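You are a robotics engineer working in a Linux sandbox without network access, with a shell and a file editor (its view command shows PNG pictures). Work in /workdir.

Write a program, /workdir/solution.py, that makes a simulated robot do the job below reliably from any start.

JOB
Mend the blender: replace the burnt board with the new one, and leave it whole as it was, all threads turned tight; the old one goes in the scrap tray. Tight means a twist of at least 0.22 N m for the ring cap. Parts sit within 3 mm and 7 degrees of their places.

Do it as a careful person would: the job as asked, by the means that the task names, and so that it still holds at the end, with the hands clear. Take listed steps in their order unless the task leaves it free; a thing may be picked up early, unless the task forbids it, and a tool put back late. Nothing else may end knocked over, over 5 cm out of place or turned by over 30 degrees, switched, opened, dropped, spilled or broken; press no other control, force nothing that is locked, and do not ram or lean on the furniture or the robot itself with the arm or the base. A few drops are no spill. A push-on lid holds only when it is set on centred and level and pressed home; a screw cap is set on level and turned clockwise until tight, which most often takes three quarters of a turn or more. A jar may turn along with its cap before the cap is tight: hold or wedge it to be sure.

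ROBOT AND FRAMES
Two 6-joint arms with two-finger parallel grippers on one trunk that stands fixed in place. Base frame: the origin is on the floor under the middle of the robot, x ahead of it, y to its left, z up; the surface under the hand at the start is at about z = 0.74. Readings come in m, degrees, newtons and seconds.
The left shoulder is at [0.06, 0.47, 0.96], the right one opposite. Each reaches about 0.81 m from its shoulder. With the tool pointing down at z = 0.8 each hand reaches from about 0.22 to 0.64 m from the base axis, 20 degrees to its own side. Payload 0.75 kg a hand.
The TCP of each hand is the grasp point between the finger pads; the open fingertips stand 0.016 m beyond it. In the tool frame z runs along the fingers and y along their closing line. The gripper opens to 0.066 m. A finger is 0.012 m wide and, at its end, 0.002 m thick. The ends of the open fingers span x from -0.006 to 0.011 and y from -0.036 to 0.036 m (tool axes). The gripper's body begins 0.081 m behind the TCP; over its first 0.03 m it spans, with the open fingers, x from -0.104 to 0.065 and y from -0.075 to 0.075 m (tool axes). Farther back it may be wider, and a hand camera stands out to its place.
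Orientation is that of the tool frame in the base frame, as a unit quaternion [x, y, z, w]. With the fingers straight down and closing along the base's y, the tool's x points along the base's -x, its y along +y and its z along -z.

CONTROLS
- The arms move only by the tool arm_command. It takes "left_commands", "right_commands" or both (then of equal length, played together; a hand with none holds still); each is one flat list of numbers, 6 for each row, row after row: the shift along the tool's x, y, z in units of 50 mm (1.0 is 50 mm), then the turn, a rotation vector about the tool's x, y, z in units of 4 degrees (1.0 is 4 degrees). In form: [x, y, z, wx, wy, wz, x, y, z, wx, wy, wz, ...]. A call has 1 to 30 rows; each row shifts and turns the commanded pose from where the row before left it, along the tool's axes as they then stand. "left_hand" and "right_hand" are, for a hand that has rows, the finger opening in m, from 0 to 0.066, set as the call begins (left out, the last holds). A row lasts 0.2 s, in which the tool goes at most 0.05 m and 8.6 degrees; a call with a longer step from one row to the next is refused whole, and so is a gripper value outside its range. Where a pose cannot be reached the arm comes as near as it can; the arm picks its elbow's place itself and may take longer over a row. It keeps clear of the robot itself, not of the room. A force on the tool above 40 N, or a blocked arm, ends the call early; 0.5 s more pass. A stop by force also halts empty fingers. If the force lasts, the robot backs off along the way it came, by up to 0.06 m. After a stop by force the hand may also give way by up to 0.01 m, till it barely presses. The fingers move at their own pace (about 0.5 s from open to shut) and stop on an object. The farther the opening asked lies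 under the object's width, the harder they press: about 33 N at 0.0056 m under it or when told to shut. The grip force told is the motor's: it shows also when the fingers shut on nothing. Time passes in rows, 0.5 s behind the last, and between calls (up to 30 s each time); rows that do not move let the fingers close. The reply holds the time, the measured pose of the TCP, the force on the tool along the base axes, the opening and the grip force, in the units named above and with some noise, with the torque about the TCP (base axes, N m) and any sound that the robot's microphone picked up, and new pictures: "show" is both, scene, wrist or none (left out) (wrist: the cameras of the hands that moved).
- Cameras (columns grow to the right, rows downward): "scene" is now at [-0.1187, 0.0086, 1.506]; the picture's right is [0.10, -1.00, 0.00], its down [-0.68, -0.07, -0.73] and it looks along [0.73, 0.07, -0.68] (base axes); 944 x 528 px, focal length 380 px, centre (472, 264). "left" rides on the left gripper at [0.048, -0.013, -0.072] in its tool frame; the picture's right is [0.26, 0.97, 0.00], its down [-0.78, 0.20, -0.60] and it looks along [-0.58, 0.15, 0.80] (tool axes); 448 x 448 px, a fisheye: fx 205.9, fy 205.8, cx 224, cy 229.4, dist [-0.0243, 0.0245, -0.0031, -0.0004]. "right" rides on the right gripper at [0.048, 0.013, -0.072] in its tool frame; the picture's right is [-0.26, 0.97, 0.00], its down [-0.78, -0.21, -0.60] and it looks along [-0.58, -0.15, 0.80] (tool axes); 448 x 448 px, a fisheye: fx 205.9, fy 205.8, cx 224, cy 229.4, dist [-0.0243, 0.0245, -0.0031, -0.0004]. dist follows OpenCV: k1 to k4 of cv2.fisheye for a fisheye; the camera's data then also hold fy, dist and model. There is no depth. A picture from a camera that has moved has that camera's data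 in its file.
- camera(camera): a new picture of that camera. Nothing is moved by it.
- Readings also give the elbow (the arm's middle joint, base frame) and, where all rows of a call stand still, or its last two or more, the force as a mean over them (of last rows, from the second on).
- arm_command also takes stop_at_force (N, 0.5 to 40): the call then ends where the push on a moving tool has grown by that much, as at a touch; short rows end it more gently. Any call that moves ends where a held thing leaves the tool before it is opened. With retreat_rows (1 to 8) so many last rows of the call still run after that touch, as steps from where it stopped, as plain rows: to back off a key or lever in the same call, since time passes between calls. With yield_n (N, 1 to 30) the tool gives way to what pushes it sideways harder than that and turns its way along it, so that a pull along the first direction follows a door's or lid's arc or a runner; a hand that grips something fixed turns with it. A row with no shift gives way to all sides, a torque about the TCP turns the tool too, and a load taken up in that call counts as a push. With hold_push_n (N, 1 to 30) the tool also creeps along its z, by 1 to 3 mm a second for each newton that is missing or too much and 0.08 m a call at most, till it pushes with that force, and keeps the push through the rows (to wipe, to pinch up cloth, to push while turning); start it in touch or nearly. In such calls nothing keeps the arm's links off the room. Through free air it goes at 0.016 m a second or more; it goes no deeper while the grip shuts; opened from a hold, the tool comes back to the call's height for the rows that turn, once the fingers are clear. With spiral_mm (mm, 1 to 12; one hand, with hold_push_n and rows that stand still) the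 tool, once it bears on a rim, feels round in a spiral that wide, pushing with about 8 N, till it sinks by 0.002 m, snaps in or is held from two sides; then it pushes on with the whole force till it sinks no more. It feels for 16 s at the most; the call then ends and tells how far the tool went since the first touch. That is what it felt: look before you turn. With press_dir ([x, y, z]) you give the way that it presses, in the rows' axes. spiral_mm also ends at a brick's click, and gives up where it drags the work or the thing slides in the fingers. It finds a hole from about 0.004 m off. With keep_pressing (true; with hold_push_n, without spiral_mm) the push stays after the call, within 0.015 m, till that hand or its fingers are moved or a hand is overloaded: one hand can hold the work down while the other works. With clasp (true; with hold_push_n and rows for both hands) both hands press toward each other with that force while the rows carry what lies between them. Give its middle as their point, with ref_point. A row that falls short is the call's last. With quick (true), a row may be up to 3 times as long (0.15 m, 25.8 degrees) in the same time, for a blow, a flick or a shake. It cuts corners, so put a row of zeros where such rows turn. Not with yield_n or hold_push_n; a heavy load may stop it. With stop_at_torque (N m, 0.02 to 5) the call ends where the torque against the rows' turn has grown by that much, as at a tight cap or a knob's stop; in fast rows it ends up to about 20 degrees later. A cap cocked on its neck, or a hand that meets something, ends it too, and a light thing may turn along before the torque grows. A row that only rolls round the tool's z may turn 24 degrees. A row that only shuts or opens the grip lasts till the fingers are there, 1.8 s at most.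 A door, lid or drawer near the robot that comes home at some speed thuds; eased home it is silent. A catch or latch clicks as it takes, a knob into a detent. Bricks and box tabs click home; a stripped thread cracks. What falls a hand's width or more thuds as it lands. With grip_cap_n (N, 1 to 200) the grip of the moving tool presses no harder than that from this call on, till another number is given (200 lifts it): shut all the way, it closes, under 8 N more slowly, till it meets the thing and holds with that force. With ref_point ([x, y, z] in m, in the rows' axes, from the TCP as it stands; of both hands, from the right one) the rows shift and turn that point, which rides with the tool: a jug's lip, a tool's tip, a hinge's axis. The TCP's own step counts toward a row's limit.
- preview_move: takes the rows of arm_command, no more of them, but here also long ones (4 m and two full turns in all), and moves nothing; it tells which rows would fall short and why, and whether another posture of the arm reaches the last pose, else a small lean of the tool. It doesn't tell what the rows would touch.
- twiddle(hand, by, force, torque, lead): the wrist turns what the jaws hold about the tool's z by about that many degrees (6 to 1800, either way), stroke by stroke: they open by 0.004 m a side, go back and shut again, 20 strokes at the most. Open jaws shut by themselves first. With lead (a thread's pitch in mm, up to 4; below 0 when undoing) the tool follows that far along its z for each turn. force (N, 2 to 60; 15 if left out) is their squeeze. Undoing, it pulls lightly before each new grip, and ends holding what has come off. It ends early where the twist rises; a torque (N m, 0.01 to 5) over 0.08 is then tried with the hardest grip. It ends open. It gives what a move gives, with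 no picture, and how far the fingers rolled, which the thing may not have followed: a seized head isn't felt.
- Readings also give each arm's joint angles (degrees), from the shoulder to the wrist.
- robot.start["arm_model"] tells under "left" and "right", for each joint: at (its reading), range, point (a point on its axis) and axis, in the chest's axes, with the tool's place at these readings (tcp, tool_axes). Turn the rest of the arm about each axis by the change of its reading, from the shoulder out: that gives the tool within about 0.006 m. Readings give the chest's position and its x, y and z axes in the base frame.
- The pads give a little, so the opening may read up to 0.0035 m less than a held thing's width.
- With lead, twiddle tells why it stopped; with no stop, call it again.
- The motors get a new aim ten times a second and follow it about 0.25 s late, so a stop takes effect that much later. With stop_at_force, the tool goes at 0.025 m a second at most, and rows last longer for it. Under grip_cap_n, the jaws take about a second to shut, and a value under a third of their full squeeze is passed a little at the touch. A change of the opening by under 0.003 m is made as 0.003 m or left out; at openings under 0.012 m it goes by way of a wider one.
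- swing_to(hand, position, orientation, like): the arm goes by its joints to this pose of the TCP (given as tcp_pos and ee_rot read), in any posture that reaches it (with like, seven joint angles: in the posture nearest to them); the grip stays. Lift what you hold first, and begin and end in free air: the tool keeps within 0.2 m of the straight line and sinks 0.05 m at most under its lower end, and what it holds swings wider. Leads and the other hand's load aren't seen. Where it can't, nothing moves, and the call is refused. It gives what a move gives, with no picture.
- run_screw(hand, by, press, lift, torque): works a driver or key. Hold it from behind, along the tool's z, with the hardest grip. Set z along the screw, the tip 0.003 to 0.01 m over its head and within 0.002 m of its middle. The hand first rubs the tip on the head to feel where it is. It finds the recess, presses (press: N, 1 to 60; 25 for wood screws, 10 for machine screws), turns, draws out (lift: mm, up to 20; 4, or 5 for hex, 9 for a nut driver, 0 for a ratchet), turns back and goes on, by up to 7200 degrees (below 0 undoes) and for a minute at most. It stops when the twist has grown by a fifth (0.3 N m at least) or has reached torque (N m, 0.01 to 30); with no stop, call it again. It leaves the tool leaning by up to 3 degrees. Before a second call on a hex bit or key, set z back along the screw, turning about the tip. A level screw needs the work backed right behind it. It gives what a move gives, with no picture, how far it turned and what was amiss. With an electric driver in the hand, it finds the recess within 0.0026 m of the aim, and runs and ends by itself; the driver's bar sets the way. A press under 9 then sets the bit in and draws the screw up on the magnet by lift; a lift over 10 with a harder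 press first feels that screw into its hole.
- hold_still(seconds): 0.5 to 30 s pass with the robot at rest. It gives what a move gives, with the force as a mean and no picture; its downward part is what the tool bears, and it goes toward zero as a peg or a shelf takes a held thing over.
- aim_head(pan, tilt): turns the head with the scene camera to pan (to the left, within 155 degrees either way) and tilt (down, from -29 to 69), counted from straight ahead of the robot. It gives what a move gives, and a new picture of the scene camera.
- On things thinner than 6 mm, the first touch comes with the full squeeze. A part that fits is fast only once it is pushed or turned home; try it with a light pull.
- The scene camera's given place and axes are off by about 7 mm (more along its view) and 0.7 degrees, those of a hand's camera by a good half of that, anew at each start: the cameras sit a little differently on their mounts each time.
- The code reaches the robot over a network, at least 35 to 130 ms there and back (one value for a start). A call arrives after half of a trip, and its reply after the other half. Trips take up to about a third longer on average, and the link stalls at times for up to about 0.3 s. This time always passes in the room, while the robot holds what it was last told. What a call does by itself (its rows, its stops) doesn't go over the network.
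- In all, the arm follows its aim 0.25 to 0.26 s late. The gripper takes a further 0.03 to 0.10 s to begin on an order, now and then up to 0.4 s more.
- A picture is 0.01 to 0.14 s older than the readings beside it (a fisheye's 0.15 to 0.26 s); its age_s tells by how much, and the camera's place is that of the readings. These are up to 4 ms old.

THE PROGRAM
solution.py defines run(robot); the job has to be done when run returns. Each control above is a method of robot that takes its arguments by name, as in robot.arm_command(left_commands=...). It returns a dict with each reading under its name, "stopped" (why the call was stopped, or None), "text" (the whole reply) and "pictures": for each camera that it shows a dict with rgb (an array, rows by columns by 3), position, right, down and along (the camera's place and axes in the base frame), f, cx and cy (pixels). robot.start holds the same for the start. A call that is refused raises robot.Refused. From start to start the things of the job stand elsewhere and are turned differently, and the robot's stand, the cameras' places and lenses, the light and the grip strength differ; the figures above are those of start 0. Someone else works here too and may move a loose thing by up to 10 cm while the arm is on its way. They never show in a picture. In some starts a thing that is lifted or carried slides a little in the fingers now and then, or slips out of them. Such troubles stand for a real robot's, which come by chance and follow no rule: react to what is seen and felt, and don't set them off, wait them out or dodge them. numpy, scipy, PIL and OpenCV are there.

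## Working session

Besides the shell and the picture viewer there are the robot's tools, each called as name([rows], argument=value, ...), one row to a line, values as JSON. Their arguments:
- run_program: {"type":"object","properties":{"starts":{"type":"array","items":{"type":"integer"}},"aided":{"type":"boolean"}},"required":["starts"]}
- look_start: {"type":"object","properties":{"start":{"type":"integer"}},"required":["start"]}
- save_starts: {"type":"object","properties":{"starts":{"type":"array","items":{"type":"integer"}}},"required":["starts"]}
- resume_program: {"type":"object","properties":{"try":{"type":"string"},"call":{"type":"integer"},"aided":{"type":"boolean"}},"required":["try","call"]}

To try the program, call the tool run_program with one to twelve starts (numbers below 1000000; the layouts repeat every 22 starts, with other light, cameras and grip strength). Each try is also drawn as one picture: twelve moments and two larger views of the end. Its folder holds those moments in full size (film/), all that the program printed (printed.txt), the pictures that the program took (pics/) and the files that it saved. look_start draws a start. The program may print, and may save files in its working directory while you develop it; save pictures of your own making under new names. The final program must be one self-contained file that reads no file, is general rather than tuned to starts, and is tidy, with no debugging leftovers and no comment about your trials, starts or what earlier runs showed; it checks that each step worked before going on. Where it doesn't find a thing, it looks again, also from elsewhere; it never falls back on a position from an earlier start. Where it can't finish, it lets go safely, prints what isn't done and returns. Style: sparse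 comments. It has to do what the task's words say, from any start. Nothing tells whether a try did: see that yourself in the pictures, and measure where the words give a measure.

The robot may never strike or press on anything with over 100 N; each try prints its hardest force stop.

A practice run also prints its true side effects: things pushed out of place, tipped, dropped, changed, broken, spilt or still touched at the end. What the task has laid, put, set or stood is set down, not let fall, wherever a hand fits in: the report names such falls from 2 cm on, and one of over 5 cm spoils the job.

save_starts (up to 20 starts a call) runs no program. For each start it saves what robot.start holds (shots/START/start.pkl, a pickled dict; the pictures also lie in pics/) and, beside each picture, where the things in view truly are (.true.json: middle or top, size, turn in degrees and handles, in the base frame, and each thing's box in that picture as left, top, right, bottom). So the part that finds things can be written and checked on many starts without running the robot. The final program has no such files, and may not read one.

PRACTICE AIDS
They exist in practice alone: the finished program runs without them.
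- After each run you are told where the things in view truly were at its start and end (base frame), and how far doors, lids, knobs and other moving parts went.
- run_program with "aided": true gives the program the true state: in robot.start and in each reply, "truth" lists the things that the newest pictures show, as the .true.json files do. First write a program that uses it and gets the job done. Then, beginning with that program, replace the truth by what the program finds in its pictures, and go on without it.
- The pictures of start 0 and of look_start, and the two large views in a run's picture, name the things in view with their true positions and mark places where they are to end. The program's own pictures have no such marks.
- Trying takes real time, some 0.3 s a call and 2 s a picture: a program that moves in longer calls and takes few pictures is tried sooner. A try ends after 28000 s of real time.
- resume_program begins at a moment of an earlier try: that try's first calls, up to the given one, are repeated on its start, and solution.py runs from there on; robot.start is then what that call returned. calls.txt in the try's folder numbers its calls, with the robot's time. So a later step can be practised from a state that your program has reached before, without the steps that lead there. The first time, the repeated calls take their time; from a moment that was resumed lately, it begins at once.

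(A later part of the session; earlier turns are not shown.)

```bash
cd /workdir && cat src/40_calib.py src/50_bench.py
```

```text
def finger_outline(width):
    """The edges of the fingertips that a hand camera sees, in tool axes."""
    a, b, dark = np.array([0.0086, width / 2, 0.0163]), np.array([-0.0013, width / 2, 0.0163]), [0.5, -1, 0]
    inner, outer, c = np.array([-0.345, 0.093, -1]), np.array([0.203, 0.436, -1]), a + EY * 0.0016
    one = np.vstack([edge(a - EX * 0.0012, b + EX * 0.0012, dark, 6), edge(b + inner * 0.002, b + inner * 0.03, dark, 9),
                     edge(c + outer * 0.022, c + outer * 0.002, dark, 9)])
    return np.vstack([one, one * [1, -1, 1, -1, 1, -1, 1, 1, 1]])


def find_fingers(arm, shots):
    """Shifts the hand camera to where the fingers appear as they do in the pictures."""
    shifts = lattice(*[np.arange(-0.014, 0.0141, step) for step in (0.001, 0.001, 0.002)])
    score = np.zeros(len(shifts))
    for shot in shots[:8]:
        outline = finger_outline(shot.width)
        _, normal = trace(lambda P: shot.pixels((P - arm.eye[0]) @ arm.eye[1]), outline)
        uv = shot.pixels((outline[:, :3] - arm.eye[0] - shifts[:, None]) @ arm.eye[1])
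        dark = cv2.GaussianBlur(shot.image @ np.float32(outline[0, 6:]), (0, 0), 1.2)
        score += np.tanh((shot.sample(uv + 2 * normal, dark) - shot.sample(uv - 2 * normal, dark)) / 20).mean(1)
    arm.eye = arm.eye[0] + shifts[score.argmax()], arm.eye[1]
    for shot in shots:
        shot.cover_hand()


def matched_rays(shots):
    """Features seen in two pictures: the pictures' numbers and the rays in camera axes."""
    sift, found, pairs, rays = cv2.SIFT_create(contrastThreshold=0.012, nOctaveLayers=4), [], [], []
    for shot in shots:
        keys, marks = sift.detectAndCompute(cv2.cvtColor(shot.lens["rgb"], cv2.COLOR_RGB2GRAY), shot.mask)
        found.append((np.array([key.pt for key in keys]) - 0.25, np.sqrt(marks / marks.sum(1, keepdims=True))))
    for i, j in combinations(range(len(shots)), 2):
        alike = found[i][1] @ found[j][1].T
        other, (second, best) = alike.argmax(1), np.partition(alike, -2, axis=1)[:, -2:].T
        good = (alike.argmax(0)[other] == np.arange(len(other))) & (1 - best < 0.6 * (1 - second))
        good &= norm(found[i][0] - found[j][0][other]) > 6
        if good.sum() >= 6:
            pairs += [(i, j)] * good.sum()
            rays.append(np.stack([shots[i].rays(found[i][0][good]), shots[j].rays(found[j][0][other[good]])], 1))
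    if len(pairs) < 200:
        raise Trouble("the hand camera sees too little to calibrate the arm")
    return np.array(pairs), np.vstack(rays)


def calibrate(arm, shots):
    """Fits joint offsets and camera mount so that the pictures agree; returns points seen in them."""
    find_fingers(arm, shots)
    pairs, rays = matched_rays(shots)
    outlines = [finger_outline(shot.width) for shot in shots]
    eye, spread = arm.eye, np.r_[0.012, 0.012, 0.07, 0.07, 0.07, [0.003] * 3, [0.008] * 3, 0.3, 0.01]

    def crossings():
        """By how many pixels matched rays miss each other, where they meet, and whether that is well defined."""
        c, C = map(np.array, zip(*[shot.camera() for shot in shots]))
        c, w = c[pairs], np.einsum("nkij,nkj->nki", C[pairs], rays)
        across, normal = np.cross((c[:, 1] - c[:, 0])[:, None], w), np.cross(w[:, 0], w[:, 1])
        depth = (across[:, ::-1] * normal[:, None]).sum(2) / norm(normal)[:, None]**2
        return ((across[:, 0] * w[:, 1]).sum(1) / norm(norm(across)) * shots[0].lens["f"],
                (c + w * depth[..., None]).mean(1), (norm(normal) > 0.25) & (depth.min(1) > 0.05) & (depth.max(1) < 0.6))

    def in_hand(points):
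        return shots[0].pixels((points - arm.eye[0]) @ arm.eye[1])

    def misfit(x):
        arm.offset[1:], arm.eye, arm.shift[2] = x[:5], (eye[0] + x[5:8], turn(x[8:11]) @ eye[1]), x[12]
        gaps, cloud, _ = crossings()
        return np.r_[gaps, (cloud[on_table, 2] - TABLE) / 0.003, ((in_hand(points) - seen) * normals).sum(1) + x[11],
                     0.5 * x / spread]

    x, on_table = np.r_[arm.offset[1:], np.zeros(7), arm.shift[2]], []
    for scale, band in ((6, 0), (2, 0.025), (1, 0.008), (0.6, 0.005), (0.5, 0)):
        rows = []
        for shot, outline in zip(shots, outlines):
            uv, normal = trace(in_hand, outline)
            uv, strength = nearest_edges(shot, uv, normal, outline[:, 6:], min(scale + 1.5, 4))
            rows.append(np.hstack([outline[:, :3], uv, normal])[strength > 8])
        points, seen, normals = np.hsplit(np.vstack(rows), [3, 5])
        x = least_squares(misfit, x, loss="cauchy", f_scale=scale, x_scale=spread, max_nfev=25).x
        agree = abs(misfit(x)[:len(pairs)]) < 3 * scale
        pairs, rays = pairs[agree], rays[agree]
        _, cloud, sure = crossings()
        on_table = np.flatnonzero(sure & (abs(cloud[:, 2] - TABLE) < band))
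        on_table = on_table[np.unique((cloud[on_table, :2] / 0.025).round(), axis=0, return_index=True)[1]]
    if len(pairs) < 250:
        raise Trouble(f"the {arm.side} arm could not be calibrated")
    return cloud[sure]


def tour(arm, count=14):
    """Varied poses that look down on the arm's side of the table from above all things."""
    for k in range(count):
        a, b, c, d, e = (k * np.sqrt([2, 3, 5, 7, 11]) + 0.5) % 1
        azimuth = HANDED[arm.side] * (55 * a - 5)
        sight = leaning(azimuth + 360 * c, 28 * d)[:, 2]
        R = about(sight, 240 * e - 120) @ turn(np.cross(-EZ, sight)) @ leaning(azimuth, 20 * b - 15)
        yield at_height(SHOULDER[arm.side] + heading(azimuth) * (0.3 + 0.25 * b), 1.05 + 0.04 * d), R


def raised(pose, height):
    return pose[0] + EZ * height, pose[1]


CELL = 0.01
CELLS = np.stack(np.meshgrid(np.arange(0.1, 0.8, CELL), np.arange(-0.5, 0.8, CELL), [TABLE], indexing="ij"), -1)[:, :, 0]
CEILING = lattice(np.arange(0.25, 0.9, 0.03), np.arange(-0.6, 0.7, 0.03), [0.98], [0])


def bare_table(shots, near):
    """The cells that most pictures show in the colour that the table has around the given place."""
    uv = [shot.project(CELLS) for shot in shots]
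    shown = np.array([shot.shows(u) for shot, u in zip(shots, uv)])
    hue = np.diff(np.log([shot.sample(u, cv2.blur(shot.image, (3, 3))) + 5 for shot, u in zip(shots, uv)]), axis=-1)
    usual = np.median(hue[shown & (norm((CELLS - near)[..., :2]) < 0.25)], axis=0)
    return (shown & (norm(hue - usual) < 0.22)).sum(0) >= np.maximum(3, 0.4 * shown.sum(0))


class Bench:
    """The two arms and what is known of the things; looking, picking up and putting down."""

    def __init__(self, robot):
        readings = dict(robot.start)
        self.left, self.right = self.arms = [Arm(robot, readings, side) for side in ("left", "right")]
        nest = np.vstack([box(0.067, 0.075, (-0.008, 0)), box(0.067, 0.107, (-0.02, -0.019))])
        body = np.vstack([drum(0.028, (-0.1, 0)), box(0.006, 0.036, (0, 0.012)) - EX * 0.007, box(0.005, 0.005, (0, 0.091))])
        self.nest = Thing("blender", WHOLE, nest, NEST_TOP, 180)
        self.body = Thing("body", BODY, body, BODY_TOP, 360)
        self.knob = Thing("knob", KNOB, drum(0.019, (-0.013, 0)), TABLE + 0.013)
        self.ring = Thing("ring cap", RING, drum(0.0255, (-0.012, 0)), TABLE + 0.012)
        self.shell = Thing("shell", SHELL, drum(0.027, (-0.075, 0)), TABLE + 0.075)
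        self.board, self.burnt = Board("new board", NEW_EDGES), Board("burnt board", BURNT_EDGES)
        self.block = Thing("board block", BLOCK, box(0.044, 0.07, (-0.008, 0)), BLOCK_TOP, 180, BLOCK_EDGES)
        self.tray = Thing("scrap tray", TRAY, TRAY[:, :3] * 0.97, TRAY_TOP, 180)
        self.things = [self.nest, self.body, self.knob, self.ring, self.shell, self.board, self.burnt, self.block, self.tray]
        self.tops = {self.body: BODY_TOP, self.shell: SHELL_TOP, self.ring: RING_TOP, self.knob: KNOB_TOP}
        self.cloud, self.room, self.overview = CEILING, np.zeros(CELLS.shape[:2]), {}

    def home(self, arm):
        azimuth = -HANDED[arm.side] * 15
        return at_height(SHOULDER[arm.side] + heading(azimuth) * 0.28, 1.08), leaning(azimuth, 0)

    def held(self, arm):
        return next((thing for thing in self.things if thing.arm is arm), None)

    def standing(self, ignored=None):
        return [thing for thing in self.things if thing.p is not None and not thing.arm and thing is not ignored]

    def obstacles(self, ignored=None):
        return np.vstack([self.cloud] + [thing.points() for thing in self.standing(ignored)])

    def surroundings(self, arm):
        return np.vstack([self.obstacles()] + [other.bulk() for other in self.arms if other is not arm])

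    def travel(self, arm, pose):
        thing = self.held(arm)
        arm.travel(*pose, self.surroundings(arm), thing and ConvexHull(thing.in_tool(thing.solid)))

    def retire(self, arm):
        self.travel(arm, self.home(arm))

    def fits(self, arm, poses, width, obstacles, margin=0.0):
        return arm.reaches(*poses) and all(arm.clearance(arm.solve(*pose), obstacles, width) > margin for pose in poses)

    def look_around(self, arm):
        shots, obstacles = [], np.vstack([self.surroundings(arm), CEILING])
        for k, pose in enumerate(tour(arm)):
            if self.fits(arm, [pose], OPEN, obstacles, 0.025):
                self.travel(arm, pose)
                arm.grip((OPEN, 0.03)[k % 2])
                shots.append(arm.look())
        self.retire(arm)
        self.overview[arm.side] = shots
        return shots

    def candidates(self, thing, arms, count=3):
        """The likeliest places of a thing on the table."""
        found = [place for arm in arms for place in search(
            thing.rough, self.overview[arm.side], np.array([0.47, 0.12, thing.rest]), (0.3, 0.56), thing.yaws[::2], count=count)]
        return [(p, R) for _, p, R in sorted(found, key=lambda place: -place[0])]

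    def survey(self):
        """Calibrates both arms, puts them in one frame, and finds the things and the free table."""
        clouds, bare = [], False
        for arm in self.arms:
            arm.swing(arm.solve(*self.home(arm)))
        for arm in self.arms:
            cloud = calibrate(arm, self.look_around(arm))
            p, R = self.candidates(self.nest, [arm])[0]
            for _ in range(2):
                support, p, R = refine(WHOLE, self.overview[arm.side], p, about(EZ, bearing(R[:, 0])),
                                       [0.005, 0.005, 0.005, 0.3, 0.3, 8], (5, 3, 2, 2))
            if support < 0.3:
                raise Trouble("the blender is not to be seen")
            if arm is self.left:
                self.nest.p, self.nest.R = at_height(p, NEST_TOP), about(EZ, bearing(R[:, 0]))
            arm.shift += self.nest.p - p
            clouds.append(cloud + self.nest.p - p)
            bare = bare | bare_table(self.overview[arm.side], self.nest.p)
        self.room = cv2.distanceTransform(np.pad(np.uint8(bare), 1), cv2.DIST_L2, 5)[1:-1, 1:-1] * CELL
        for part, top in self.tops.items():
            part.p, part.R, part.seated = at_height(self.nest.p, top), self.nest.R, True
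        for thing, arm in ((self.block, self.left), (self.tray, self.right)):
            thing.p, thing.R = self.candidates(thing, [arm])[0]
        cloud = np.vstack(clouds)
        cloud = cloud[(cloud[:, 2] > TABLE + 0.025) & (cloud[:, 0] > 0.25)]
        known = np.vstack([thing.points()[:, :3] for thing in self.standing()])
        cloud = cloud[(KDTree(known).query(cloud)[0] > 0.03) & (KDTree(cloud).query(cloud, 5)[0][:, -1] < 0.025)]
        self.cloud = np.c_[cloud, np.full(len(cloud), 0.015)]

    def vantages(self, arm, thing):
        """Two poses from which the hand camera looks steeply down on a thing from near, and from different sides."""
        obstacles, azimuth, options = self.surroundings(arm), arm.outward(thing.p), []
        screens = obstacles[norm(obstacles[:, :3] - thing.p) > 0.04]
        for back, lean, swing, roll in product((0.07, 0.11, 0.16, 0.24), (0, 15, 30, 45), (0, 45, -45), (0, 60, -60, 130, -130)):
            R = leaning(azimuth + swing, lean, roll)
            p = thing.p - R @ [0.005, 0, back]
            sight = p + R @ arm.eye[0] - thing.p
            cost = np.degrees(np.arccos(unit(sight)[2])) + 200 * back + 0.03 * abs(roll - swing) + 0.1 * lean
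            options.append((cost, (p, R), sight))
        chosen = []
        for _, pose, sight in sorted(options, key=lambda option: option[0]):
            if all(unit(sight) @ unit(other) < 0.92 for _, other in chosen) and self.fits(arm, [pose], OPEN, obstacles, 0.015):
                seen = screens[:, :3] - thing.p
                if norm(seen - np.clip(seen @ sight / (sight @ sight), 0, 1)[:, None] * sight).min() > 0.015:
                    chosen.append((pose, sight))
                    if len(chosen) == 2:
                        return [pose for pose, _ in chosen]
        return []

    def inspect(self, arm, thing, span=0.02):
        """Measures a thing's pose from near; tells whether it is there."""
        shots = []
        for pose in self.vantages(arm, thing):
            self.travel(arm, pose)
            if not shots:
                arm.grip(OPEN)
            shots.append(arm.look())
        return bool(shots) and thing.measure(shots, span)

    def nearer(self, thing):
        return min(self.arms, key=lambda arm: norm(thing.p - SHOULDER[arm.side]) - 0.05 * (arm is self.left))

    def find(self, thing, arm=None):
        """Finds a thing that lies on the table: where it was, else by looking around anew."""
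        def there():
            viewer = arm or self.nearer(thing)
            self.retire(self.left if viewer is self.right else self.right)
            return self.inspect(viewer, thing)

        if thing.p is not None and there():
            return
        for attempt in range(thing.p is not None, 3):
            for viewer in self.arms * (attempt > 0):
                self.retire(viewer)
            for viewer in self.arms * (attempt > 0):
                self.look_around(viewer)
            for thing.p, R in self.candidates(thing, self.arms)[:4]:
                thing.R = R if thing.period else thing.R
                if there():
                    return
        thing.p = None
        raise Trouble(f"the {thing.name} is not to be found")

    def glance(self, shot, thing, height=0.0007):
        """Corrects a thing's pose by one picture."""
        if not thing.fit([shot], [(thing.p, thing.R)], [0.002, 0.002, height, 0.4, 0.4, 1.5]):
            raise Trouble(f"the {thing.name} is not where it was")

    def check_hold(self, thing):
        """Makes sure that a thing is still in the fingers, and measures how it sits there; returns the picture."""
        arm, shot = thing.arm, thing.arm.look()
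        if arm.read("grip_width") < thing.width - 0.004:
            raise Trouble(f"the {thing.name} has left the fingers")
        thing.centre()
        thing.follow()
        thing.measure_held(shot)
        thing.attach(arm)
        return shot

    def take(self, arm, thing, grasp, width, aim=None, rise=0.04):
        """Comes down on a thing from above and grips it, aiming with the hand camera at it or at what it stands in."""
        aim = aim or thing
        self.travel(arm, raised(hand(thing.p, thing.R, grasp), rise))
        arm.grip(min(width + 0.018, OPEN))
        arm.settle(*raised(hand(thing.p, thing.R, grasp), rise - 0.008), 0.003)
        before = aim.p
        self.glance(arm.look(), aim)
        if aim is not thing:
            thing.p = thing.p + aim.p - before
        pose = hand(thing.p, thing.R, grasp)
        arm.settle(*raised(pose, 0.018), 0.002)
        if arm.lower(*pose) > 0.004:
            raise Trouble(f"the fingers do not get down beside the {thing.name}")
        arm.relax()
        thing.width = arm.grip(0)
        if not -0.007 < thing.width - width < 0.003:
            raise Trouble(f"the fingers have not got the {thing.name}")
        arm.relax()
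        thing.attach(arm)

    def lift(self, thing, height, step=0.006):
        arm = thing.arm
        arm.clearing = raised(arm.pose(), height)
        arm.line(*arm.clearing, step)
        thing.seated = False

    def let_go(self, thing, rise=0.035):
        arm = thing.arm
        arm.relax()
        thing.follow()
        thing.arm = None
        arm.grip(min(thing.width + 0.016, OPEN))
        arm.line(*raised(arm.pose(), rise), 0.008)

    def put(self, thing, p, R, into=None):
        """Sets a thing down by touch."""
        arm = thing.arm
        self.travel(arm, raised(hand(p, R, thing.grasp), 0.045))
        shot = self.check_hold(thing)
        if into:
            self.glance(shot, into, 0.002)
        pose = hand(p, R, thing.grasp)
        arm.settle(*raised(pose, 0.012), 0.003)
        if arm.lower(*pose, -0.016) > 0.008:
            raise Trouble(f"the {thing.name} does not get down")
        self.let_go(thing)
        thing.p, thing.R = at_height(thing.p, p[2]), R

    def spots(self, near, room, ignored=None):
        """Free places on the table, the nearest first."""
        cells = CELLS[::3, ::3][self.room[::3, ::3] > 0.055]
        taken = np.vstack([thing.points()[:, :2] for thing in self.standing(ignored)])
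        cells = cells[KDTree(taken).query(cells[:, :2])[0] > room]
        return cells[norm((cells - near)[:, :2]).argsort()]
```

```bash
cd /workdir && cat src/60_job.py; cat dev/core.py; cat dev/ed.py; cat dev/lg.sh; cat dev/ov2.py
```

```text
PITCH, THREAD = 0.00125, 0.004
STROKE = LOW, HIGH = -60, 60


def lying(spot, yaw, back_up):
    """The pose of a board on the table; on its parts it lies a little aslant."""
    if back_up:
        return at_height(spot, TABLE + 0.0072), about(EZ, yaw) @ about(EY, 4)
    return at_height(spot, TABLE + 0.0008), about(EZ, yaw) @ OVERTURNED


def flat_grasp(back_up, yaw, lean, roll):
    """A grasp on a lying board, by its edges or its ends, with the fingertips just clear of the table."""
    axes, by_ends = leaning(yaw, lean, roll), yaw % 180 != 0
    sink = -((FINGER - PAD) @ axes[2]).min()
    if back_up:
        return np.array([0 if by_ends else -0.011, 0, sink - (0.004 if by_ends else 0.0055)]), axes
    return np.array([0 if by_ends else -0.016, 0, -sink]), OVERTURNED @ axes


def span(grasp):
    return 0.052 if abs(grasp[1][0, 1]) > 0.7 else 0.03


class Job(Bench):
    """The steps of the repair. Each can be taken up again after a mishap."""

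    def __init__(self, robot):
        super().__init__(robot)
        self.facing, self.holding, self.shell_turn = 0, False, None

    def can_take(self, arm, thing, p, R, grasp):
        pose = hand(p, R, grasp)
        return self.fits(arm, [pose, raised(pose, 0.045)], min(span(grasp) + 0.018, OPEN), self.obstacles(thing))

    def flat_grasps(self, arm, board, p, R):
        for lean, yaw, roll in product((0, 15, 25, 35, 43), (0, 180, 90, 270), (0, 180)):
            grasp = flat_grasp(R[2, 2] > 0, yaw, lean, roll)
            if self.can_take(arm, board, p, R, grasp):
                yield grasp

    def workplace(self, arm):
        """Where a hand had best lay a board down for the next grasp."""
        return self.nest.p + ([-0.1, 0.3, 0] if arm is self.left else [-0.12, -0.1, 0])

    def laying(self, arm, board, grasp, near, useful):
        """A place and turn in which a hand can lay a board down so that it is of use there."""
        for spot in self.spots(near, 0.06, board)[:60]:
            yaws = np.arange(0, 360, 20)
            for yaw in yaws[abs(wrap(yaws - self.left.outward(spot) + 90)).argsort()]:
                p, R = lying(spot, yaw, grasp[1][2, 2] < 0)
                if self.can_take(arm, board, p, R, grasp) and useful(p, R):
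                    return p, R
        return None

    def in_block(self, yaw):
        """The pose of a board that stands in the block with its bare back toward the yaw, counted from the block's."""
        return self.block.p + EZ * 0.015, self.block.R @ about(EZ, yaw) @ UPRIGHT

    def in_slot(self):
        return self.body.p + self.body.R @ [-0.0068, 0, 0.027], self.body.R @ UPRIGHT

    def standing_plan(self, p, R):
        """A slanting grasp on the lying new board with which it can be stood in the block, and the way it then faces."""
        for lean, yaw in product((39, 34, 29), (180, 0)):
            grasp = flat_grasp(R[2, 2] > 0, 0, lean, 180)
            if self.can_take(self.left, self.board, p, R, grasp):
                poses = [raised(hand(*self.in_block(yaw), grasp), height) for height in (0, 0.03)]
                if self.fits(self.left, poses, 0.046, self.obstacles(self.board)):
                    return grasp, yaw
        return None

    def top_grasp(self, p, R):
        """A grasp from above on the standing board with which it goes into the blender."""
        for roll, lean in product((180, 0), (0, 6, 12, 18, 24, -8, -16)):
            grasp = np.array([-0.019, 0, -0.001]), UPRIGHT.T @ leaning(0, lean, roll)
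            poses = [hand(*place, grasp) for place in ((p, R), self.in_slot())]
            if all(self.left.reaches(pose, raised(pose, 0.025)) for pose in poses):
                return grasp
        return None

    def round_grasp(self, p, depth, height, turns=()):
        """A grasp with which the left arm can lift and turn a round part: upright, but leaning to keep the elbow bent."""
        left, other, options = self.left, self.right.bulk(), []
        for lean, swing in product(range(0, 44, 4), (0, -25, -50) if self.holding else [0]):
            grasp = -EZ * depth, leaning(swing, lean)
            poses = [hand(p + EZ * h, about(EZ, left.outward(p) + a), grasp) for h, a in [(0, 0), (height, 0), *product([THREAD], turns)]]
            if self.fits(left, poses, 0.056, other, 0.002):
                options.append((lean - swing / 10 - min(50, *[np.degrees(left.solve(*pose)[2]) for pose in poses]), grasp))
        if not options:
            raise Trouble("the blender is out of the left arm's reach")
        return min(options, key=lambda option: option[0])[1]

    def radial(self, p):
        return about(EZ, self.left.outward(p))

    def seat(self, thing, place, tip, rim, aim=None, tries=12):
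        """Lowers a thing past the rim of its seat, which it meets that far above it; where it bears on that, tries beside."""
        arm = thing.arm
        for k in range(tries):
            p, R = place()
            pose = hand(p + heading(137.5 * k) * 0.0006 * k**0.5, R, thing.grasp)
            arm.settle(*raised(pose, rim + 0.006), 0.0015, thing.in_tool(tip))
            height = arm.lower(*pose, -0.008, thing.in_tool(tip), guided=rim)
            if height < min(0.0035, rim / 2):
                return height
            if aim and abs(height - rim) < 0.004:
                aim.p = aim.p + EZ * (height - rim) / 2
            arm.line(*raised(pose, rim + 0.012), 0.004)
            shot = self.check_hold(thing)
            if aim:
                self.glance(shot, aim)
        raise Trouble(f"the {thing.name} does not go into its place")

    def stage_board(self):
        """Moves the new board to where the left hand can take it aslant."""
        board = self.board
        for arm in self.arms:
            if next(self.flat_grasps(arm, board, board.p, board.R), None):
                if arm is not self.nearer(board):
                    self.find(board, arm)
                for grasp in self.flat_grasps(arm, board, board.p, board.R):
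                    place = self.laying(arm, board, grasp, self.workplace(arm), self.standing_plan)
                    if place:
                        self.take(arm, board, grasp, span(grasp))
                        self.lift(board, 0.03)
                        return self.put(board, *place)
        raise Trouble("neither hand can get at the new board")

    def stand_board(self):
        """Stands the new board in the block, contacts down, so that it can be taken from above."""
        board, block, left = self.board, self.block, self.left
        self.find(block, left)
        self.find(board)
        if not self.standing_plan(board.p, board.R):
            self.stage_board()
            self.find(block, left)
            self.find(board, left)
        elif self.nearer(board) is not left:
            self.find(board, left)
        plan = self.standing_plan(board.p, board.R)
        if not plan:
            raise Trouble("the new board does not lie well")
        grasp, self.facing = plan
        self.take(left, board, grasp, 0.03)
        self.lift(board, 0.04)
        self.travel(left, raised(hand(*self.in_block(self.facing), board.grasp), 0.04))
        for height in (0.035, 0.024):
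            left.settle(*raised(hand(*self.in_block(self.facing), board.grasp), height), 0.003)
            self.glance(self.check_hold(board), block)
        self.seat(board, lambda: self.in_block(self.facing), EX * 0.026, 0.011, block)
        p, R = self.in_block(self.facing)
        toward = unit((SHOULDER["left"] - p) * FLAT)
        drag = next((by for by in (0, 0.015, 0.03) if self.top_grasp(p + toward * (by - 0.005), R)), 0.042)
        if drag:
            left.line(left.pose()[0] + toward * drag + EZ * 0.002, left.pose()[1], 0.003)
            block.p = block.p + toward * drag
        self.let_go(board)
        board.seated = True

    def holding_pose(self, foot):
        """Where the right hand grips the blender from the side, as deep, low and level as it reaches."""
        right, azimuth = self.right, self.right.outward(foot)
        for short, height, lean in product((-0.005, -0.001, 0.003, 0.005), (0.075, 0.09, 0.108), (90, 86, 82)):
            R = leaning(azimuth, lean)
            p = foot + EZ * height - R @ PAD - heading(azimuth) * short
            q = right.solve(p, R)
            if q is not None and q[1] < LIMITS[1, 1] - 0.01 and q[4] < -0.18:
                return p, R
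        return None

    def hold_body(self):
        """The right hand holds the body down in its nest, if it reaches that far."""
        right, foot, azimuth = self.right, self.nest.p, self.right.outward(self.nest.p)
        back, outline = -heading(azimuth), np.vstack([NEST, placed(SEAM, 0, self.nest.R.T @ about(EZ, azimuth))])
        pose = self.holding_pose(foot + back * 0.012)
        if not pose:
            return
        self.travel(right, (pose[0] + back * 0.058, pose[1]))
        right.grip(OPEN)
        right.settle(pose[0] + back * 0.043, pose[1], 0.002)
        shot, spread = right.look(), [0.006, 0.006, 0.004, 0.3, 0.3, 2]
        support, foot, _ = max((refine(outline, [shot], foot + shift, self.nest.R, spread, (10, 6, 3, 2, 2))
                                for shift in np.vstack([np.eye(3), -np.eye(3)]) * 0.006), key=lambda fit: fit[0])
        pose = self.holding_pose(foot)
        if pose and support > 0.35:
            right.settle(pose[0] + back * 0.025, pose[1], 0.0015)
            right.line(*pose, 0.005)
            right.relax()
            self.holding = 0.052 < right.grip(0) < 0.06
            right.relax()
        if not self.holding:
            self.release_body()

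    def release_body(self):
        self.right.grip(OPEN)
        self.holding = False
        self.right.withdraw()
        self.retire(self.right)

    def pull_off(self, part, below, aside=0.0):
        """Lifts a part a little and, if the one below it stays, right off; tells whether it came."""
        left = self.left
        p, R = left.pose()
        for shift in (aside, aside + EZ * 0.013, EZ * 0.013):
            short = -left.line(p + shift, R, 0.002)[2]
        shot = left.look()
        near = below.outline[:, :3] @ below.R.T @ unit((shot.camera()[0] - below.p) * FLAT) > 0.015
        support = refine(below.outline[near], [shot], below.p, below.R, [0.002, 0.002, 0.001, 0.3, 0.3, 0], (6, 3, 2))[0]
        if short > 0.006 or support < 0.5:
            left.line(p, R, 0.003)
            return False
        self.lift(part, 0.023)
        return True

    def park(self, part):
        for spot in self.spots(self.block.p + [-0.05, 0.2, 0], 0.075):
            p = at_height(spot, part.rest)
            pose = hand(p, self.radial(p), part.grasp)
            if self.fits(self.left, [pose, raised(pose, 0.06)], OPEN, self.surroundings(self.left), 0.01):
                return self.put(part, p, self.radial(p))
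        raise Trouble(f"there is no room for the {part.name}")

    def sight_axis(self, top):
        """Measures the blender's topmost part from near, and by it the others."""
        if not self.inspect(self.left, top):
            raise Trouble(f"the {top.name} is not to be seen on the blender")
        shift = top.p - at_height(self.body.p, self.body.p[2] + self.tops[top] - BODY_TOP)
        for part in self.tops:
            if part.seated and part is not top:
                part.p = part.p + shift
        top.R = self.radial(top.p)

    def remove_knob(self):
        """Pulls the knob off; a body that is not held is wedged in its nest by a push to the side."""
        knob = self.knob
        self.sight_axis(knob)
        self.take(self.left, knob, self.round_grasp(knob.p, 0.004, 0.04), 0.038)
        if not self.pull_off(knob, self.ring, knob.R[:, 1] * (0 if self.holding else 0.017)):
            raise Trouble("the knob does not come off")
        self.park(knob)

    def wind(self, grasp, start, end):
        """Turns the hand about the ring cap's axis."""
        azimuth, angles = self.left.outward(self.ring.p), np.linspace(start, end, int(abs(end - start) / 6) + 2)[1:]
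        self.left.track(self.left.plan([hand(self.ring.p, about(EZ, azimuth + a), grasp) for a in angles]))

    def regrip(self, grasp, start, end):
        left, ring = self.left, self.ring
        left.relax()
        left.grip(OPEN)
        self.wind(grasp, start, end)
        left.resync()
        left.settle(*hand(ring.p, about(EZ, left.outward(ring.p) + end), grasp), 0.0015)
        left.relax()
        if left.grip(0) < ring.width - 0.004:
            raise Trouble("the fingers have lost the ring cap")

    def remove_ring(self):
        ring = self.ring
        self.sight_axis(ring)
        grasp = self.round_grasp(ring.p, 0.005, 0.04, STROKE)
        self.take(self.left, ring, grasp, 0.052)
        top, at, undone = ring.p[2] + THREAD, 0, 0
        while undone < 2500:
            self.wind(grasp, at, HIGH)
            ring.p, undone = at_height(ring.p, min(ring.p[2] + PITCH * (HIGH - at) / 360, top)), undone + HIGH - at
            at = 0 if undone > 1250 and at else LOW
            self.regrip(grasp, HIGH, at)
            if at == 0:
                ring.attach(self.left)
                if self.pull_off(ring, self.shell):
                    return self.park(ring)
        raise Trouble("the ring cap does not come off")

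    def remove_shell(self):
        shell = self.shell
        shell.R = self.shell_turn = self.radial(shell.p)
        self.take(self.left, shell, self.round_grasp(shell.p, 0.012, 0.115), 0.053)
        self.lift(shell, 0.012, 0.002)
        self.lift(shell, 0.1)
        self.park(shell)

    def remove_burnt(self):
        """Draws the burnt board out of its slot and lays it down for the right hand."""
        burnt, body, left = self.burnt, self.body, self.left
        if not self.inspect(left, body):
            raise Trouble("the open body is not to be seen")
        burnt.p, burnt.R = self.in_slot()
        grasp = np.array([-0.014, 0, -0.002]), UPRIGHT.T @ leaning(0, 55)
        place = self.laying(left, burnt, grasp, self.workplace(self.right),
                            lambda p, R: next(self.flat_grasps(self.right, burnt, p, R), None))
        if not place:
            raise Trouble("there is no room to hand the burnt board over")
        self.take(left, burnt, grasp, 0.03, body)
        self.lift(burnt, 0.02, 0.003)
        left.line(left.pose()[0] - body.R[:, 0] * 0.04 + EZ * 0.01, left.pose()[1], 0.008)
        self.put(burnt, *place)

    def scrap_burnt(self):
        burnt, tray, right = self.burnt, self.tray, self.right
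        self.find(tray, right)
        self.find(burnt, right)
        for grasp, yaw in product(self.flat_grasps(right, burnt, burnt.p, burnt.R), np.arange(0, 360, 15)):
            p, R = lying(tray.p, right.outward(tray.p) + yaw, burnt.R[2, 2] > 0)
            if self.can_take(right, burnt, p + EZ * 0.004, R, grasp):
                self.take(right, burnt, grasp, span(grasp))
                self.lift(burnt, 0.03)
                self.put(burnt, p + EZ * 0.004, R, tray)
                self.glance(right.look(), burnt, 0.003)
                return self.retire(right)
        raise Trouble("the right hand cannot bring the burnt board to the tray")

    def fit_board(self):
        board, body, left = self.board, self.body, self.left
        if not self.inspect(left, body):
            raise Trouble("the open body is not to be seen")
        self.find(self.block, left)
        self.facing += 180 * (self.in_block(self.facing)[1][:, 2] @ board.R[:, 2] < 0)
        board.p, board.R = self.in_block(self.facing)
        self.take(left, board, self.top_grasp(board.p, board.R), 0.03, self.block)
        self.lift(board, 0.035, 0.004)
        self.check_hold(board)
        p, R = raised(hand(*self.in_slot(), board.grasp), 0.025)
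        self.travel(left, (p - body.R[:, 0] * 0.045, R))
        left.line(p - body.R[:, 0] * 0.006, R, 0.008)
        self.glance(self.check_hold(board), body)
        self.seat(board, self.in_slot, EX * 0.026, 0.011, body)
        self.check_hold(board)
        self.let_go(board, 0.03)
        left.look()
        board.seated = True

    def fetch(self, part, grasp, width):
        self.find(part, self.left)
        if part is not self.shell:
            part.R = self.radial(part.p)
        self.take(self.left, part, grasp, width)
        self.lift(part, 0.04)

    def bring(self, part, p, R, height):
        self.travel(self.left, raised(hand(p, R, part.grasp), height))
        self.left.settle(*raised(hand(p, R, part.grasp), height - 0.005), 0.002)
        self.check_hold(part)

    def fit_shell(self):
        shell, left = self.shell, self.left
        p, R, foot = self.body.p + EZ * (SHELL_TOP - BODY_TOP), self.shell_turn, -EZ * 0.075
        self.fetch(shell, self.round_grasp(p, 0.012, 0.115), 0.053)
        self.bring(shell, p, R, 0.113)
        if left.lower(*hand(p, R, shell.grasp), 0.022, shell.in_tool(foot), 0.007) > 0.03:
            raise Trouble("the shell does not go over the board")
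        self.check_hold(shell)
        self.seat(shell, lambda: (p, R), foot, 0.006, tries=6)
        self.let_go(shell, 0.04)
        shell.seated = True
        self.glance(left.look(), shell, 0.003)

    def fit_ring(self):
        ring, left = self.ring, self.left
        p = self.shell.p + EZ * (RING_TOP + THREAD - SHELL_TOP)
        grasp = self.round_grasp(p, 0.005, 0.04, STROKE)
        self.fetch(ring, grasp, 0.052)
        self.bring(ring, p, self.radial(p), 0.038)
        self.seat(ring, lambda: (p, self.radial(p)), -EZ * 0.012, 0.018)
        left.line(*hand(p, self.radial(p), ring.grasp))
        ring.p, ring.seated, at = p, True, 0
        for _ in range(16):
            stops = np.linspace(at, LOW, 4)
            for start, end in zip(stops, stops[1:]):
                self.wind(grasp, start, end)
                if abs(left.read("wrist_torque") @ left.pose()[1][:, 2]) > 0.33:
                    ring.attach(left)
                    self.let_go(ring)
                    return self.glance(left.look(), ring, 0.003)
            ring.p = at_height(p, max(ring.p[2] - PITCH * (at - LOW) / 360, p[2] - THREAD))
            self.regrip(grasp, LOW, HIGH)
            at = HIGH
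        raise Trouble("the ring cap does not get tight")

    def fit_knob(self):
        knob, left = self.knob, self.left
        p = self.ring.p + EZ * (KNOB_TOP - RING_TOP)
        grasp = self.round_grasp(p, 0.004, 0.04)
        self.fetch(knob, grasp, 0.038)
        self.bring(knob, p, self.radial(p), 0.033)
        left.heard = ""
        self.seat(knob, lambda: (p, self.radial(p)), -EZ * 0.013, 0.009)
        self.let_go(knob)
        knob.seated = True
        self.glance(left.look(), knob, 0.003)
        left.grip(0.012)
        pose = hand(at_height(knob.p, p[2]), self.radial(p), (EZ * 0.005, grasp[1]))
        left.settle(*raised(pose, 0.01), 0.002)
        for depth in np.arange(0, 0.0125, 0.002):
            if "snap" not in left.heard and left.read("wrist_force")[2] < 30:
                left.line(*raised(pose, -depth), 0.002)
        left.line(*raised(pose, 0.03), 0.008)
        left.grip(OPEN)
        self.glance(left.look(), knob, 0.003)

    def rest(self):
        for arm in self.arms:
            self.retire(arm)

    def steps(self):
        return [self.survey, self.stand_board, self.hold_body, self.remove_knob, self.release_body, self.remove_ring,
                self.remove_shell, self.remove_burnt, self.scrap_burnt, self.fit_board, self.fit_shell, self.fit_ring,
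                self.fit_knob, self.rest]
import os,glob,pickle,sys,time,traceback,functools
for f in sorted(glob.glob('/workdir/src/*.py')): exec(compile(open(f).read(),f,'exec'))
np.set_printoptions(precision=4, suppress=True, linewidth=200)
VERB=[0];COUNT=[0];TAG=[''];LOG=[None];DEPTH=[0];JOB=[None]
def log(*a):
    if LOG[0]: print('  '*DEPTH[0]+' '.join(str(x) for x in a),file=LOG[0],flush=True)
def mm(v): return '('+' '.join('%.1f'%(x*1e3) for x in np.ravel(v))+')'
def ang(R): return '[yaw %.1f z %s]'%(bearing(R[:,0]) if abs(R[2,0])<.7 else bearing(R[:,2]),np.degrees(np.arcsin(R[2].clip(-1,1))).round(1))
TRUE={'knob':'top knob','shell':'handle shell','body':'blender body','blender':'blender body'}
def truth(r,name):
    for t in r.get('truth') or []:
        if t['name']==TRUE.get(name,name) and 'centre' in t: return t
def tr(thing):
    t=truth(JOB[0].left.readings,thing.name)
    return '' if not t else 'TRUE %s yaw %s tilt %s z %s'%(t['centre'],t['yaw'],t['tilt'],t['foot_top_z'])
def say(thing): return thing.name+(' ?' if thing.p is None else ' '+mm(thing.p)+ang(thing.R))+' '+tr(thing)
def dump(shot,readings,tag):
    a=shot.arm;j=JOB[0]
    d=dict(pic=shot.lens,cam=a.side if a else 'scene',tag=tag,truth=readings.get('truth'),read={k:v for k,v in readings.items() if k not in('pictures','text','truth')},cal=a and (a.offset.copy(),a.shift.copy(),a.eye),
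           things=j and {t.name:(t.p,t.R,t.grasp if t.arm else None) for t in j.things})
    pickle.dump(d,open(f'p{COUNT[0]:03d}_{d["cam"]}_{tag}.pkl','wb'));shot.name=COUNT[0];COUNT[0]+=1
_look=Arm.look
def look(self):
    s=_look(self);f=sys._getframe(1)
    while f.f_code.co_name in('wrapper','look'): f=f.f_back
    t=f.f_locals.get('thing') or f.f_locals.get('part');dump(s,self.readings,f.f_code.co_name.strip('<>').replace('_','')+('-'+t.name.split()[0] if t else ''));log('pic',s.name);return s
Arm.look=look
def traced(cls,name,before=None,after=None):
    g=getattr(cls,name)
    def wrapper(self,*a,**k):
        if before: log(name,before(self,*a,**k))
        DEPTH[0]+=bool(before)
        try: r=g(self,*a,**k)
        finally: DEPTH[0]-=bool(before)
        if after: log(name,'->',after(self,r,*a,**k))
        return r
    wrapper.__name__=name;setattr(cls,name,wrapper)
def instrument():
    F=lambda s:'F %s Tz %.2f'%(s.read('wrist_force'),s.read('wrist_torque')[2])
    traced(Arm,'line',after=lambda s,r,p,*a,**k:s.side[0]+' '+mm(p)+' err '+mm(r)+' '+F(s)+(' lag %s'%(np.degrees(s.joints()-s.command).round(2)) if VERB[0] else ''))
    traced(Arm,'lower',lambda s,p,*a,**k:mm(p),lambda s,r,*a,**k:mm(r))
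    traced(Arm,'grip',after=lambda s,r,*a,**k:'%s %s %.4f %sN'%(s.side[0],a,r,s.read('grip_force')))
    traced(Arm,'travel',after=lambda s,r,p,*a,**k:s.side[0]+' '+mm(p)+' err '+mm(s.pose()[0]-p)+' q '+str(np.degrees(s.joints()).round()))
    traced(Job,'wind',after=lambda s,r,g,a,b,**k:'%d %d off %s '%(a,b,mm(s.left.pose()[0]+s.left.pose()[1]@PAD-s.ring.p-g[0]))+F(s.left)+' T6 %.2f'%(s.left.read('wrist_torque')@s.left.pose()[1][:,2])+' lag6 %.1f w %.4f'%(np.degrees(s.left.joints()-s.left.command)[5],s.left.read('grip_width')))
    for n in 'inspect glance take close_on'.split():
        if hasattr(Job,n): traced(Job,n,lambda s,a,t,*x,**k:say(t),lambda s,r,a,t,*x,**k:'%s %s'%(r,say(t)))
    for n in 'find check_hold put seat pull_off let_go'.split():
        if hasattr(Job,n): traced(Job,n,lambda s,t,*x,**k:t.name+(' grasp '+mm(t.grasp[0]) if t.arm else ''),lambda s,r,t,*x,**k:'%s %s'%('' if isinstance(r,Shot) else r,say(t))+(' grasp '+mm(t.grasp[0]) if t.arm else ''))
    for n in('refine','search','calibrate'):
        def w(*a,_g=globals()[n],_n=n,**k):
            r=_g(*a,**k)
            if _n=='refine': log('refine %.2f'%r[0],'moved',mm(r[1]-a[2]),np.degrees(rotvec(a[3].T@r[2])).round(1))
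            elif _n=='search': log('search',[('%.2f'%x[0],mm(x[1]),round(bearing(x[2][:,0]))) for x in r])
            else: log('calibrate',np.degrees(a[0].offset).round(1),mm(a[0].shift),mm(a[0].eye[0]),len(r))
            return r
        globals()[n]=w
class Proxy:
    def __init__(s,robot,n=0): s.robot,s.n,s.start,s.Refused=robot,n,robot.start,robot.Refused
    def __getattr__(s,k):
        def f(**kw):
            try: r=getattr(s.robot,k)(**kw);s.n+=1
            except s.Refused as e: s.n+=1;log('!! refused',k,str(e)[:200]);raise
            for l in r['text'].splitlines():
                if l.split(':')[0] not in r or l.startswith('heard'): log('!!',l[:300])
            if r.get('stopped'): log('!! stopped',r['stopped'])
            return r
        return f
def checkpoint(job,robot,name):
    keep=job.overview;job.overview={}
    for a in job.arms: a.robot=None
    r=job.left.readings;pics=r.pop('pictures',None)
    pickle.dump((robot.n,job),open(f'ck_{name}.pkl','wb'));log('== CHECKPOINT',name,'call',robot.n,'t',r['t'],'real %.0f'%(time.time()-T0),'cpu %.0f'%time.process_time())
    job.overview=keep;r['pictures']=pics
    for a in job.arms: a.robot=robot
T0=time.time()
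def develop(robot,resume=None,until=None,extra=None):
    LOG[0]=open('log.txt','w');instrument();robot=Proxy(robot);first=None
    if resume:
        robot.n,job=pickle.load(open('/workdir/runs/%s/ck_%s.pkl'%resume,'rb'));first=resume[1];job.left.readings.update(robot.start)
        for a in job.arms: a.robot=robot
        fresh=Job.__new__(Job);fresh.__dict__.update(job.__dict__);job.shapes() if hasattr(job,'shapes') else 0
    else: job=Job(robot)
    JOB[0]=job;steps=job.steps();names=[s.__name__ for s in steps]
    try:
        for step in steps[names.index(first) if first else 0:]:
            checkpoint(job,robot,step.__name__)
            if step.__name__==until: break
            job.persist(step) if hasattr(job,'persist') else step()
        if extra: extra(job,robot)
        print('DONE',job.left.readings['t'],robot.n,COUNT[0])
    except Exception as e:
        log(traceback.format_exc());print('FAILED in',step.__name__,repr(e)[:200]);job.left.look()
def loadshots(pats,arms=None,cal=False):
    """shots from saved pictures; arms are shared per side"""
    arms={} if arms is None else arms;out=[]
    for pat in [pats] if isinstance(pats,str) else pats:
        for f in sorted(glob.glob(pat)):
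            d=pickle.load(open(f,'rb'));h=d['cam'];a=None
            if h!='scene':
                r=dict(d['read'],pictures={h:d['pic']})
                if h not in arms: arms[h]=Arm(None,r,h)
                a=arms[h];a.readings=r
                if cal: a.offset,a.shift,a.eye=d['cal']
            s=Shot(d['pic'],a);s.truth=d['truth'];s.name=f;s.things=d.get('things');out.append(s)
    return out
def rect(shot,p,R,w,h,step=.0001):
    G=np.stack(np.meshgrid(np.arange(-w/2,w/2,step),np.arange(h/2,-h/2,-step),[0]),-1)[:,:,0]
    im=cv2.remap(shot.lens['rgb'][...,::-1].copy(),np.float32(shot.project(G@R.T+p)),None,cv2.INTER_CUBIC)
    for k in np.arange(-int(w/.01),int(w/.01)+1)*.005:
        X=int((k+w/2)/step);cv2.line(im,(X,0),(X,8),(0,255,255));cv2.putText(im,'%d'%round(k*1e3),(X-8,20),0,.35,(0,255,255))
    for k in np.arange(-int(h/.01),int(h/.01)+1)*.005:
        Y=int((h/2-k)/step);cv2.line(im,(0,Y),(8,Y),(0,255,255));cv2.putText(im,'%d'%round(k*1e3),(10,Y+4),0,.35,(0,255,255))
    return im
def over(shot,outline,p,R,size=120,px=400,text=''):
    uv=shot.project(placed(outline,p,R)[:,:3]);c=np.median(uv,0);size=max(size,int(np.ptp(uv,axis=0).max()*1.25));size=min(size,440);sc=px/size
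    M=np.array([[sc,0,px/2-sc*c[0]],[0,sc,px/2-sc*c[1]]]);im=cv2.warpAffine(shot.lens['rgb'][...,::-1].copy(),M,(px,px),flags=cv2.INTER_CUBIC)
    for u,ok in zip(uv@M[:,:2].T+M[:,2],shot.shows(uv)): cv2.circle(im,tuple(np.int32(np.clip(u,-999,999)*16)),20,(255,0,255) if ok else (255,255,0),-1,cv2.LINE_AA,4)
    cv2.putText(im,text,(3,14),0,.45,(0,255,255));return im
def sub(f,a,b,n=1):
    s=open(f).read(); assert s.count(a)>=1,(f,a); open(f,'w').write(s.replace(a,b) if n==0 else s.replace(a,b,n))
def swap(f,a,b,new):
    s=open(f).read();i=s.index(a);j=s.index(b,i+1) if b else len(s);open(f,'w').write(s[:i]+new+s[j:])
G='src/10_geom.py';A='src/20_arm.py';S='src/30_sight.py';T='src/35_things.py';C='src/40_calib.py';B='src/50_bench.py';J='src/60_job.py'
#!/bin/bash
# lg.sh run from [to]: log between checkpoints
awk -v a="CHECKPOINT $2" -v b="CHECKPOINT ${3:-zzz}" 'index($0,a){p=1} index($0,b){if(p){print;exit}} p' /workdir/runs/$1/log.txt | grep -v "^  File\|^    [~^ ]*[~^]$\|try: r=g" | cut -c1-${W:-190}
import sys;sys.path.insert(0,'/workdir/dev')
from core import *
# ov2.py run  n:thing[+thing] ...
BOARD=np.vstack([NEW_EDGES,CONTACTS]);BURNT=np.vstack([BURNT_EDGES,CONTACTS])
O={'new':('new board',BOARD),'block':('board block',BLOCK),'knob':('knob',KNOB),'ring':('ring cap',RING),'shell':('shell',SHELL),'body':('body',BODY),'burnt':('burnt board',BURNT),'tray':('scrap tray',TRAY),'nest':('blender',WHOLE)}
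ims=[];px=int(os.environ.get('PX',450))
for a in sys.argv[2:]:
    n,ts=a.split(':');s=loadshots('/workdir/runs/%s/p%03d_*.pkl'%(sys.argv[1],int(n)),cal=True)[0]
    if ts=='': ims.append(cv2.resize(s.lens['rgb'][...,::-1],(px,px),interpolation=cv2.INTER_CUBIC));continue
    out=[]
    for t in ts.split('+'):
        name,ol=O[t];p,R,g=s.things[name]
        if g is not None:
            tp,tR=s.arm.pose(s.q);R=tR@g[1].T;p=tp+tR@PAD-R@g[0]
        out.append(placed(ol if (s.camera()[0]-p)@R[:,2]>0 else ol*MIRRORED,p,R))
    ims.append(over(s,np.vstack(out),np.zeros(3),np.eye(3),px=px,text=a))
c=int(os.environ.get('C',4))
while len(ims)%c and len(ims)>c: ims.append(ims[0]*0)
cv2.imwrite('/tmp/a.png',np.vstack([np.hstack(ims[i:i+c]) for i in range(0,len(ims),c)]))
```

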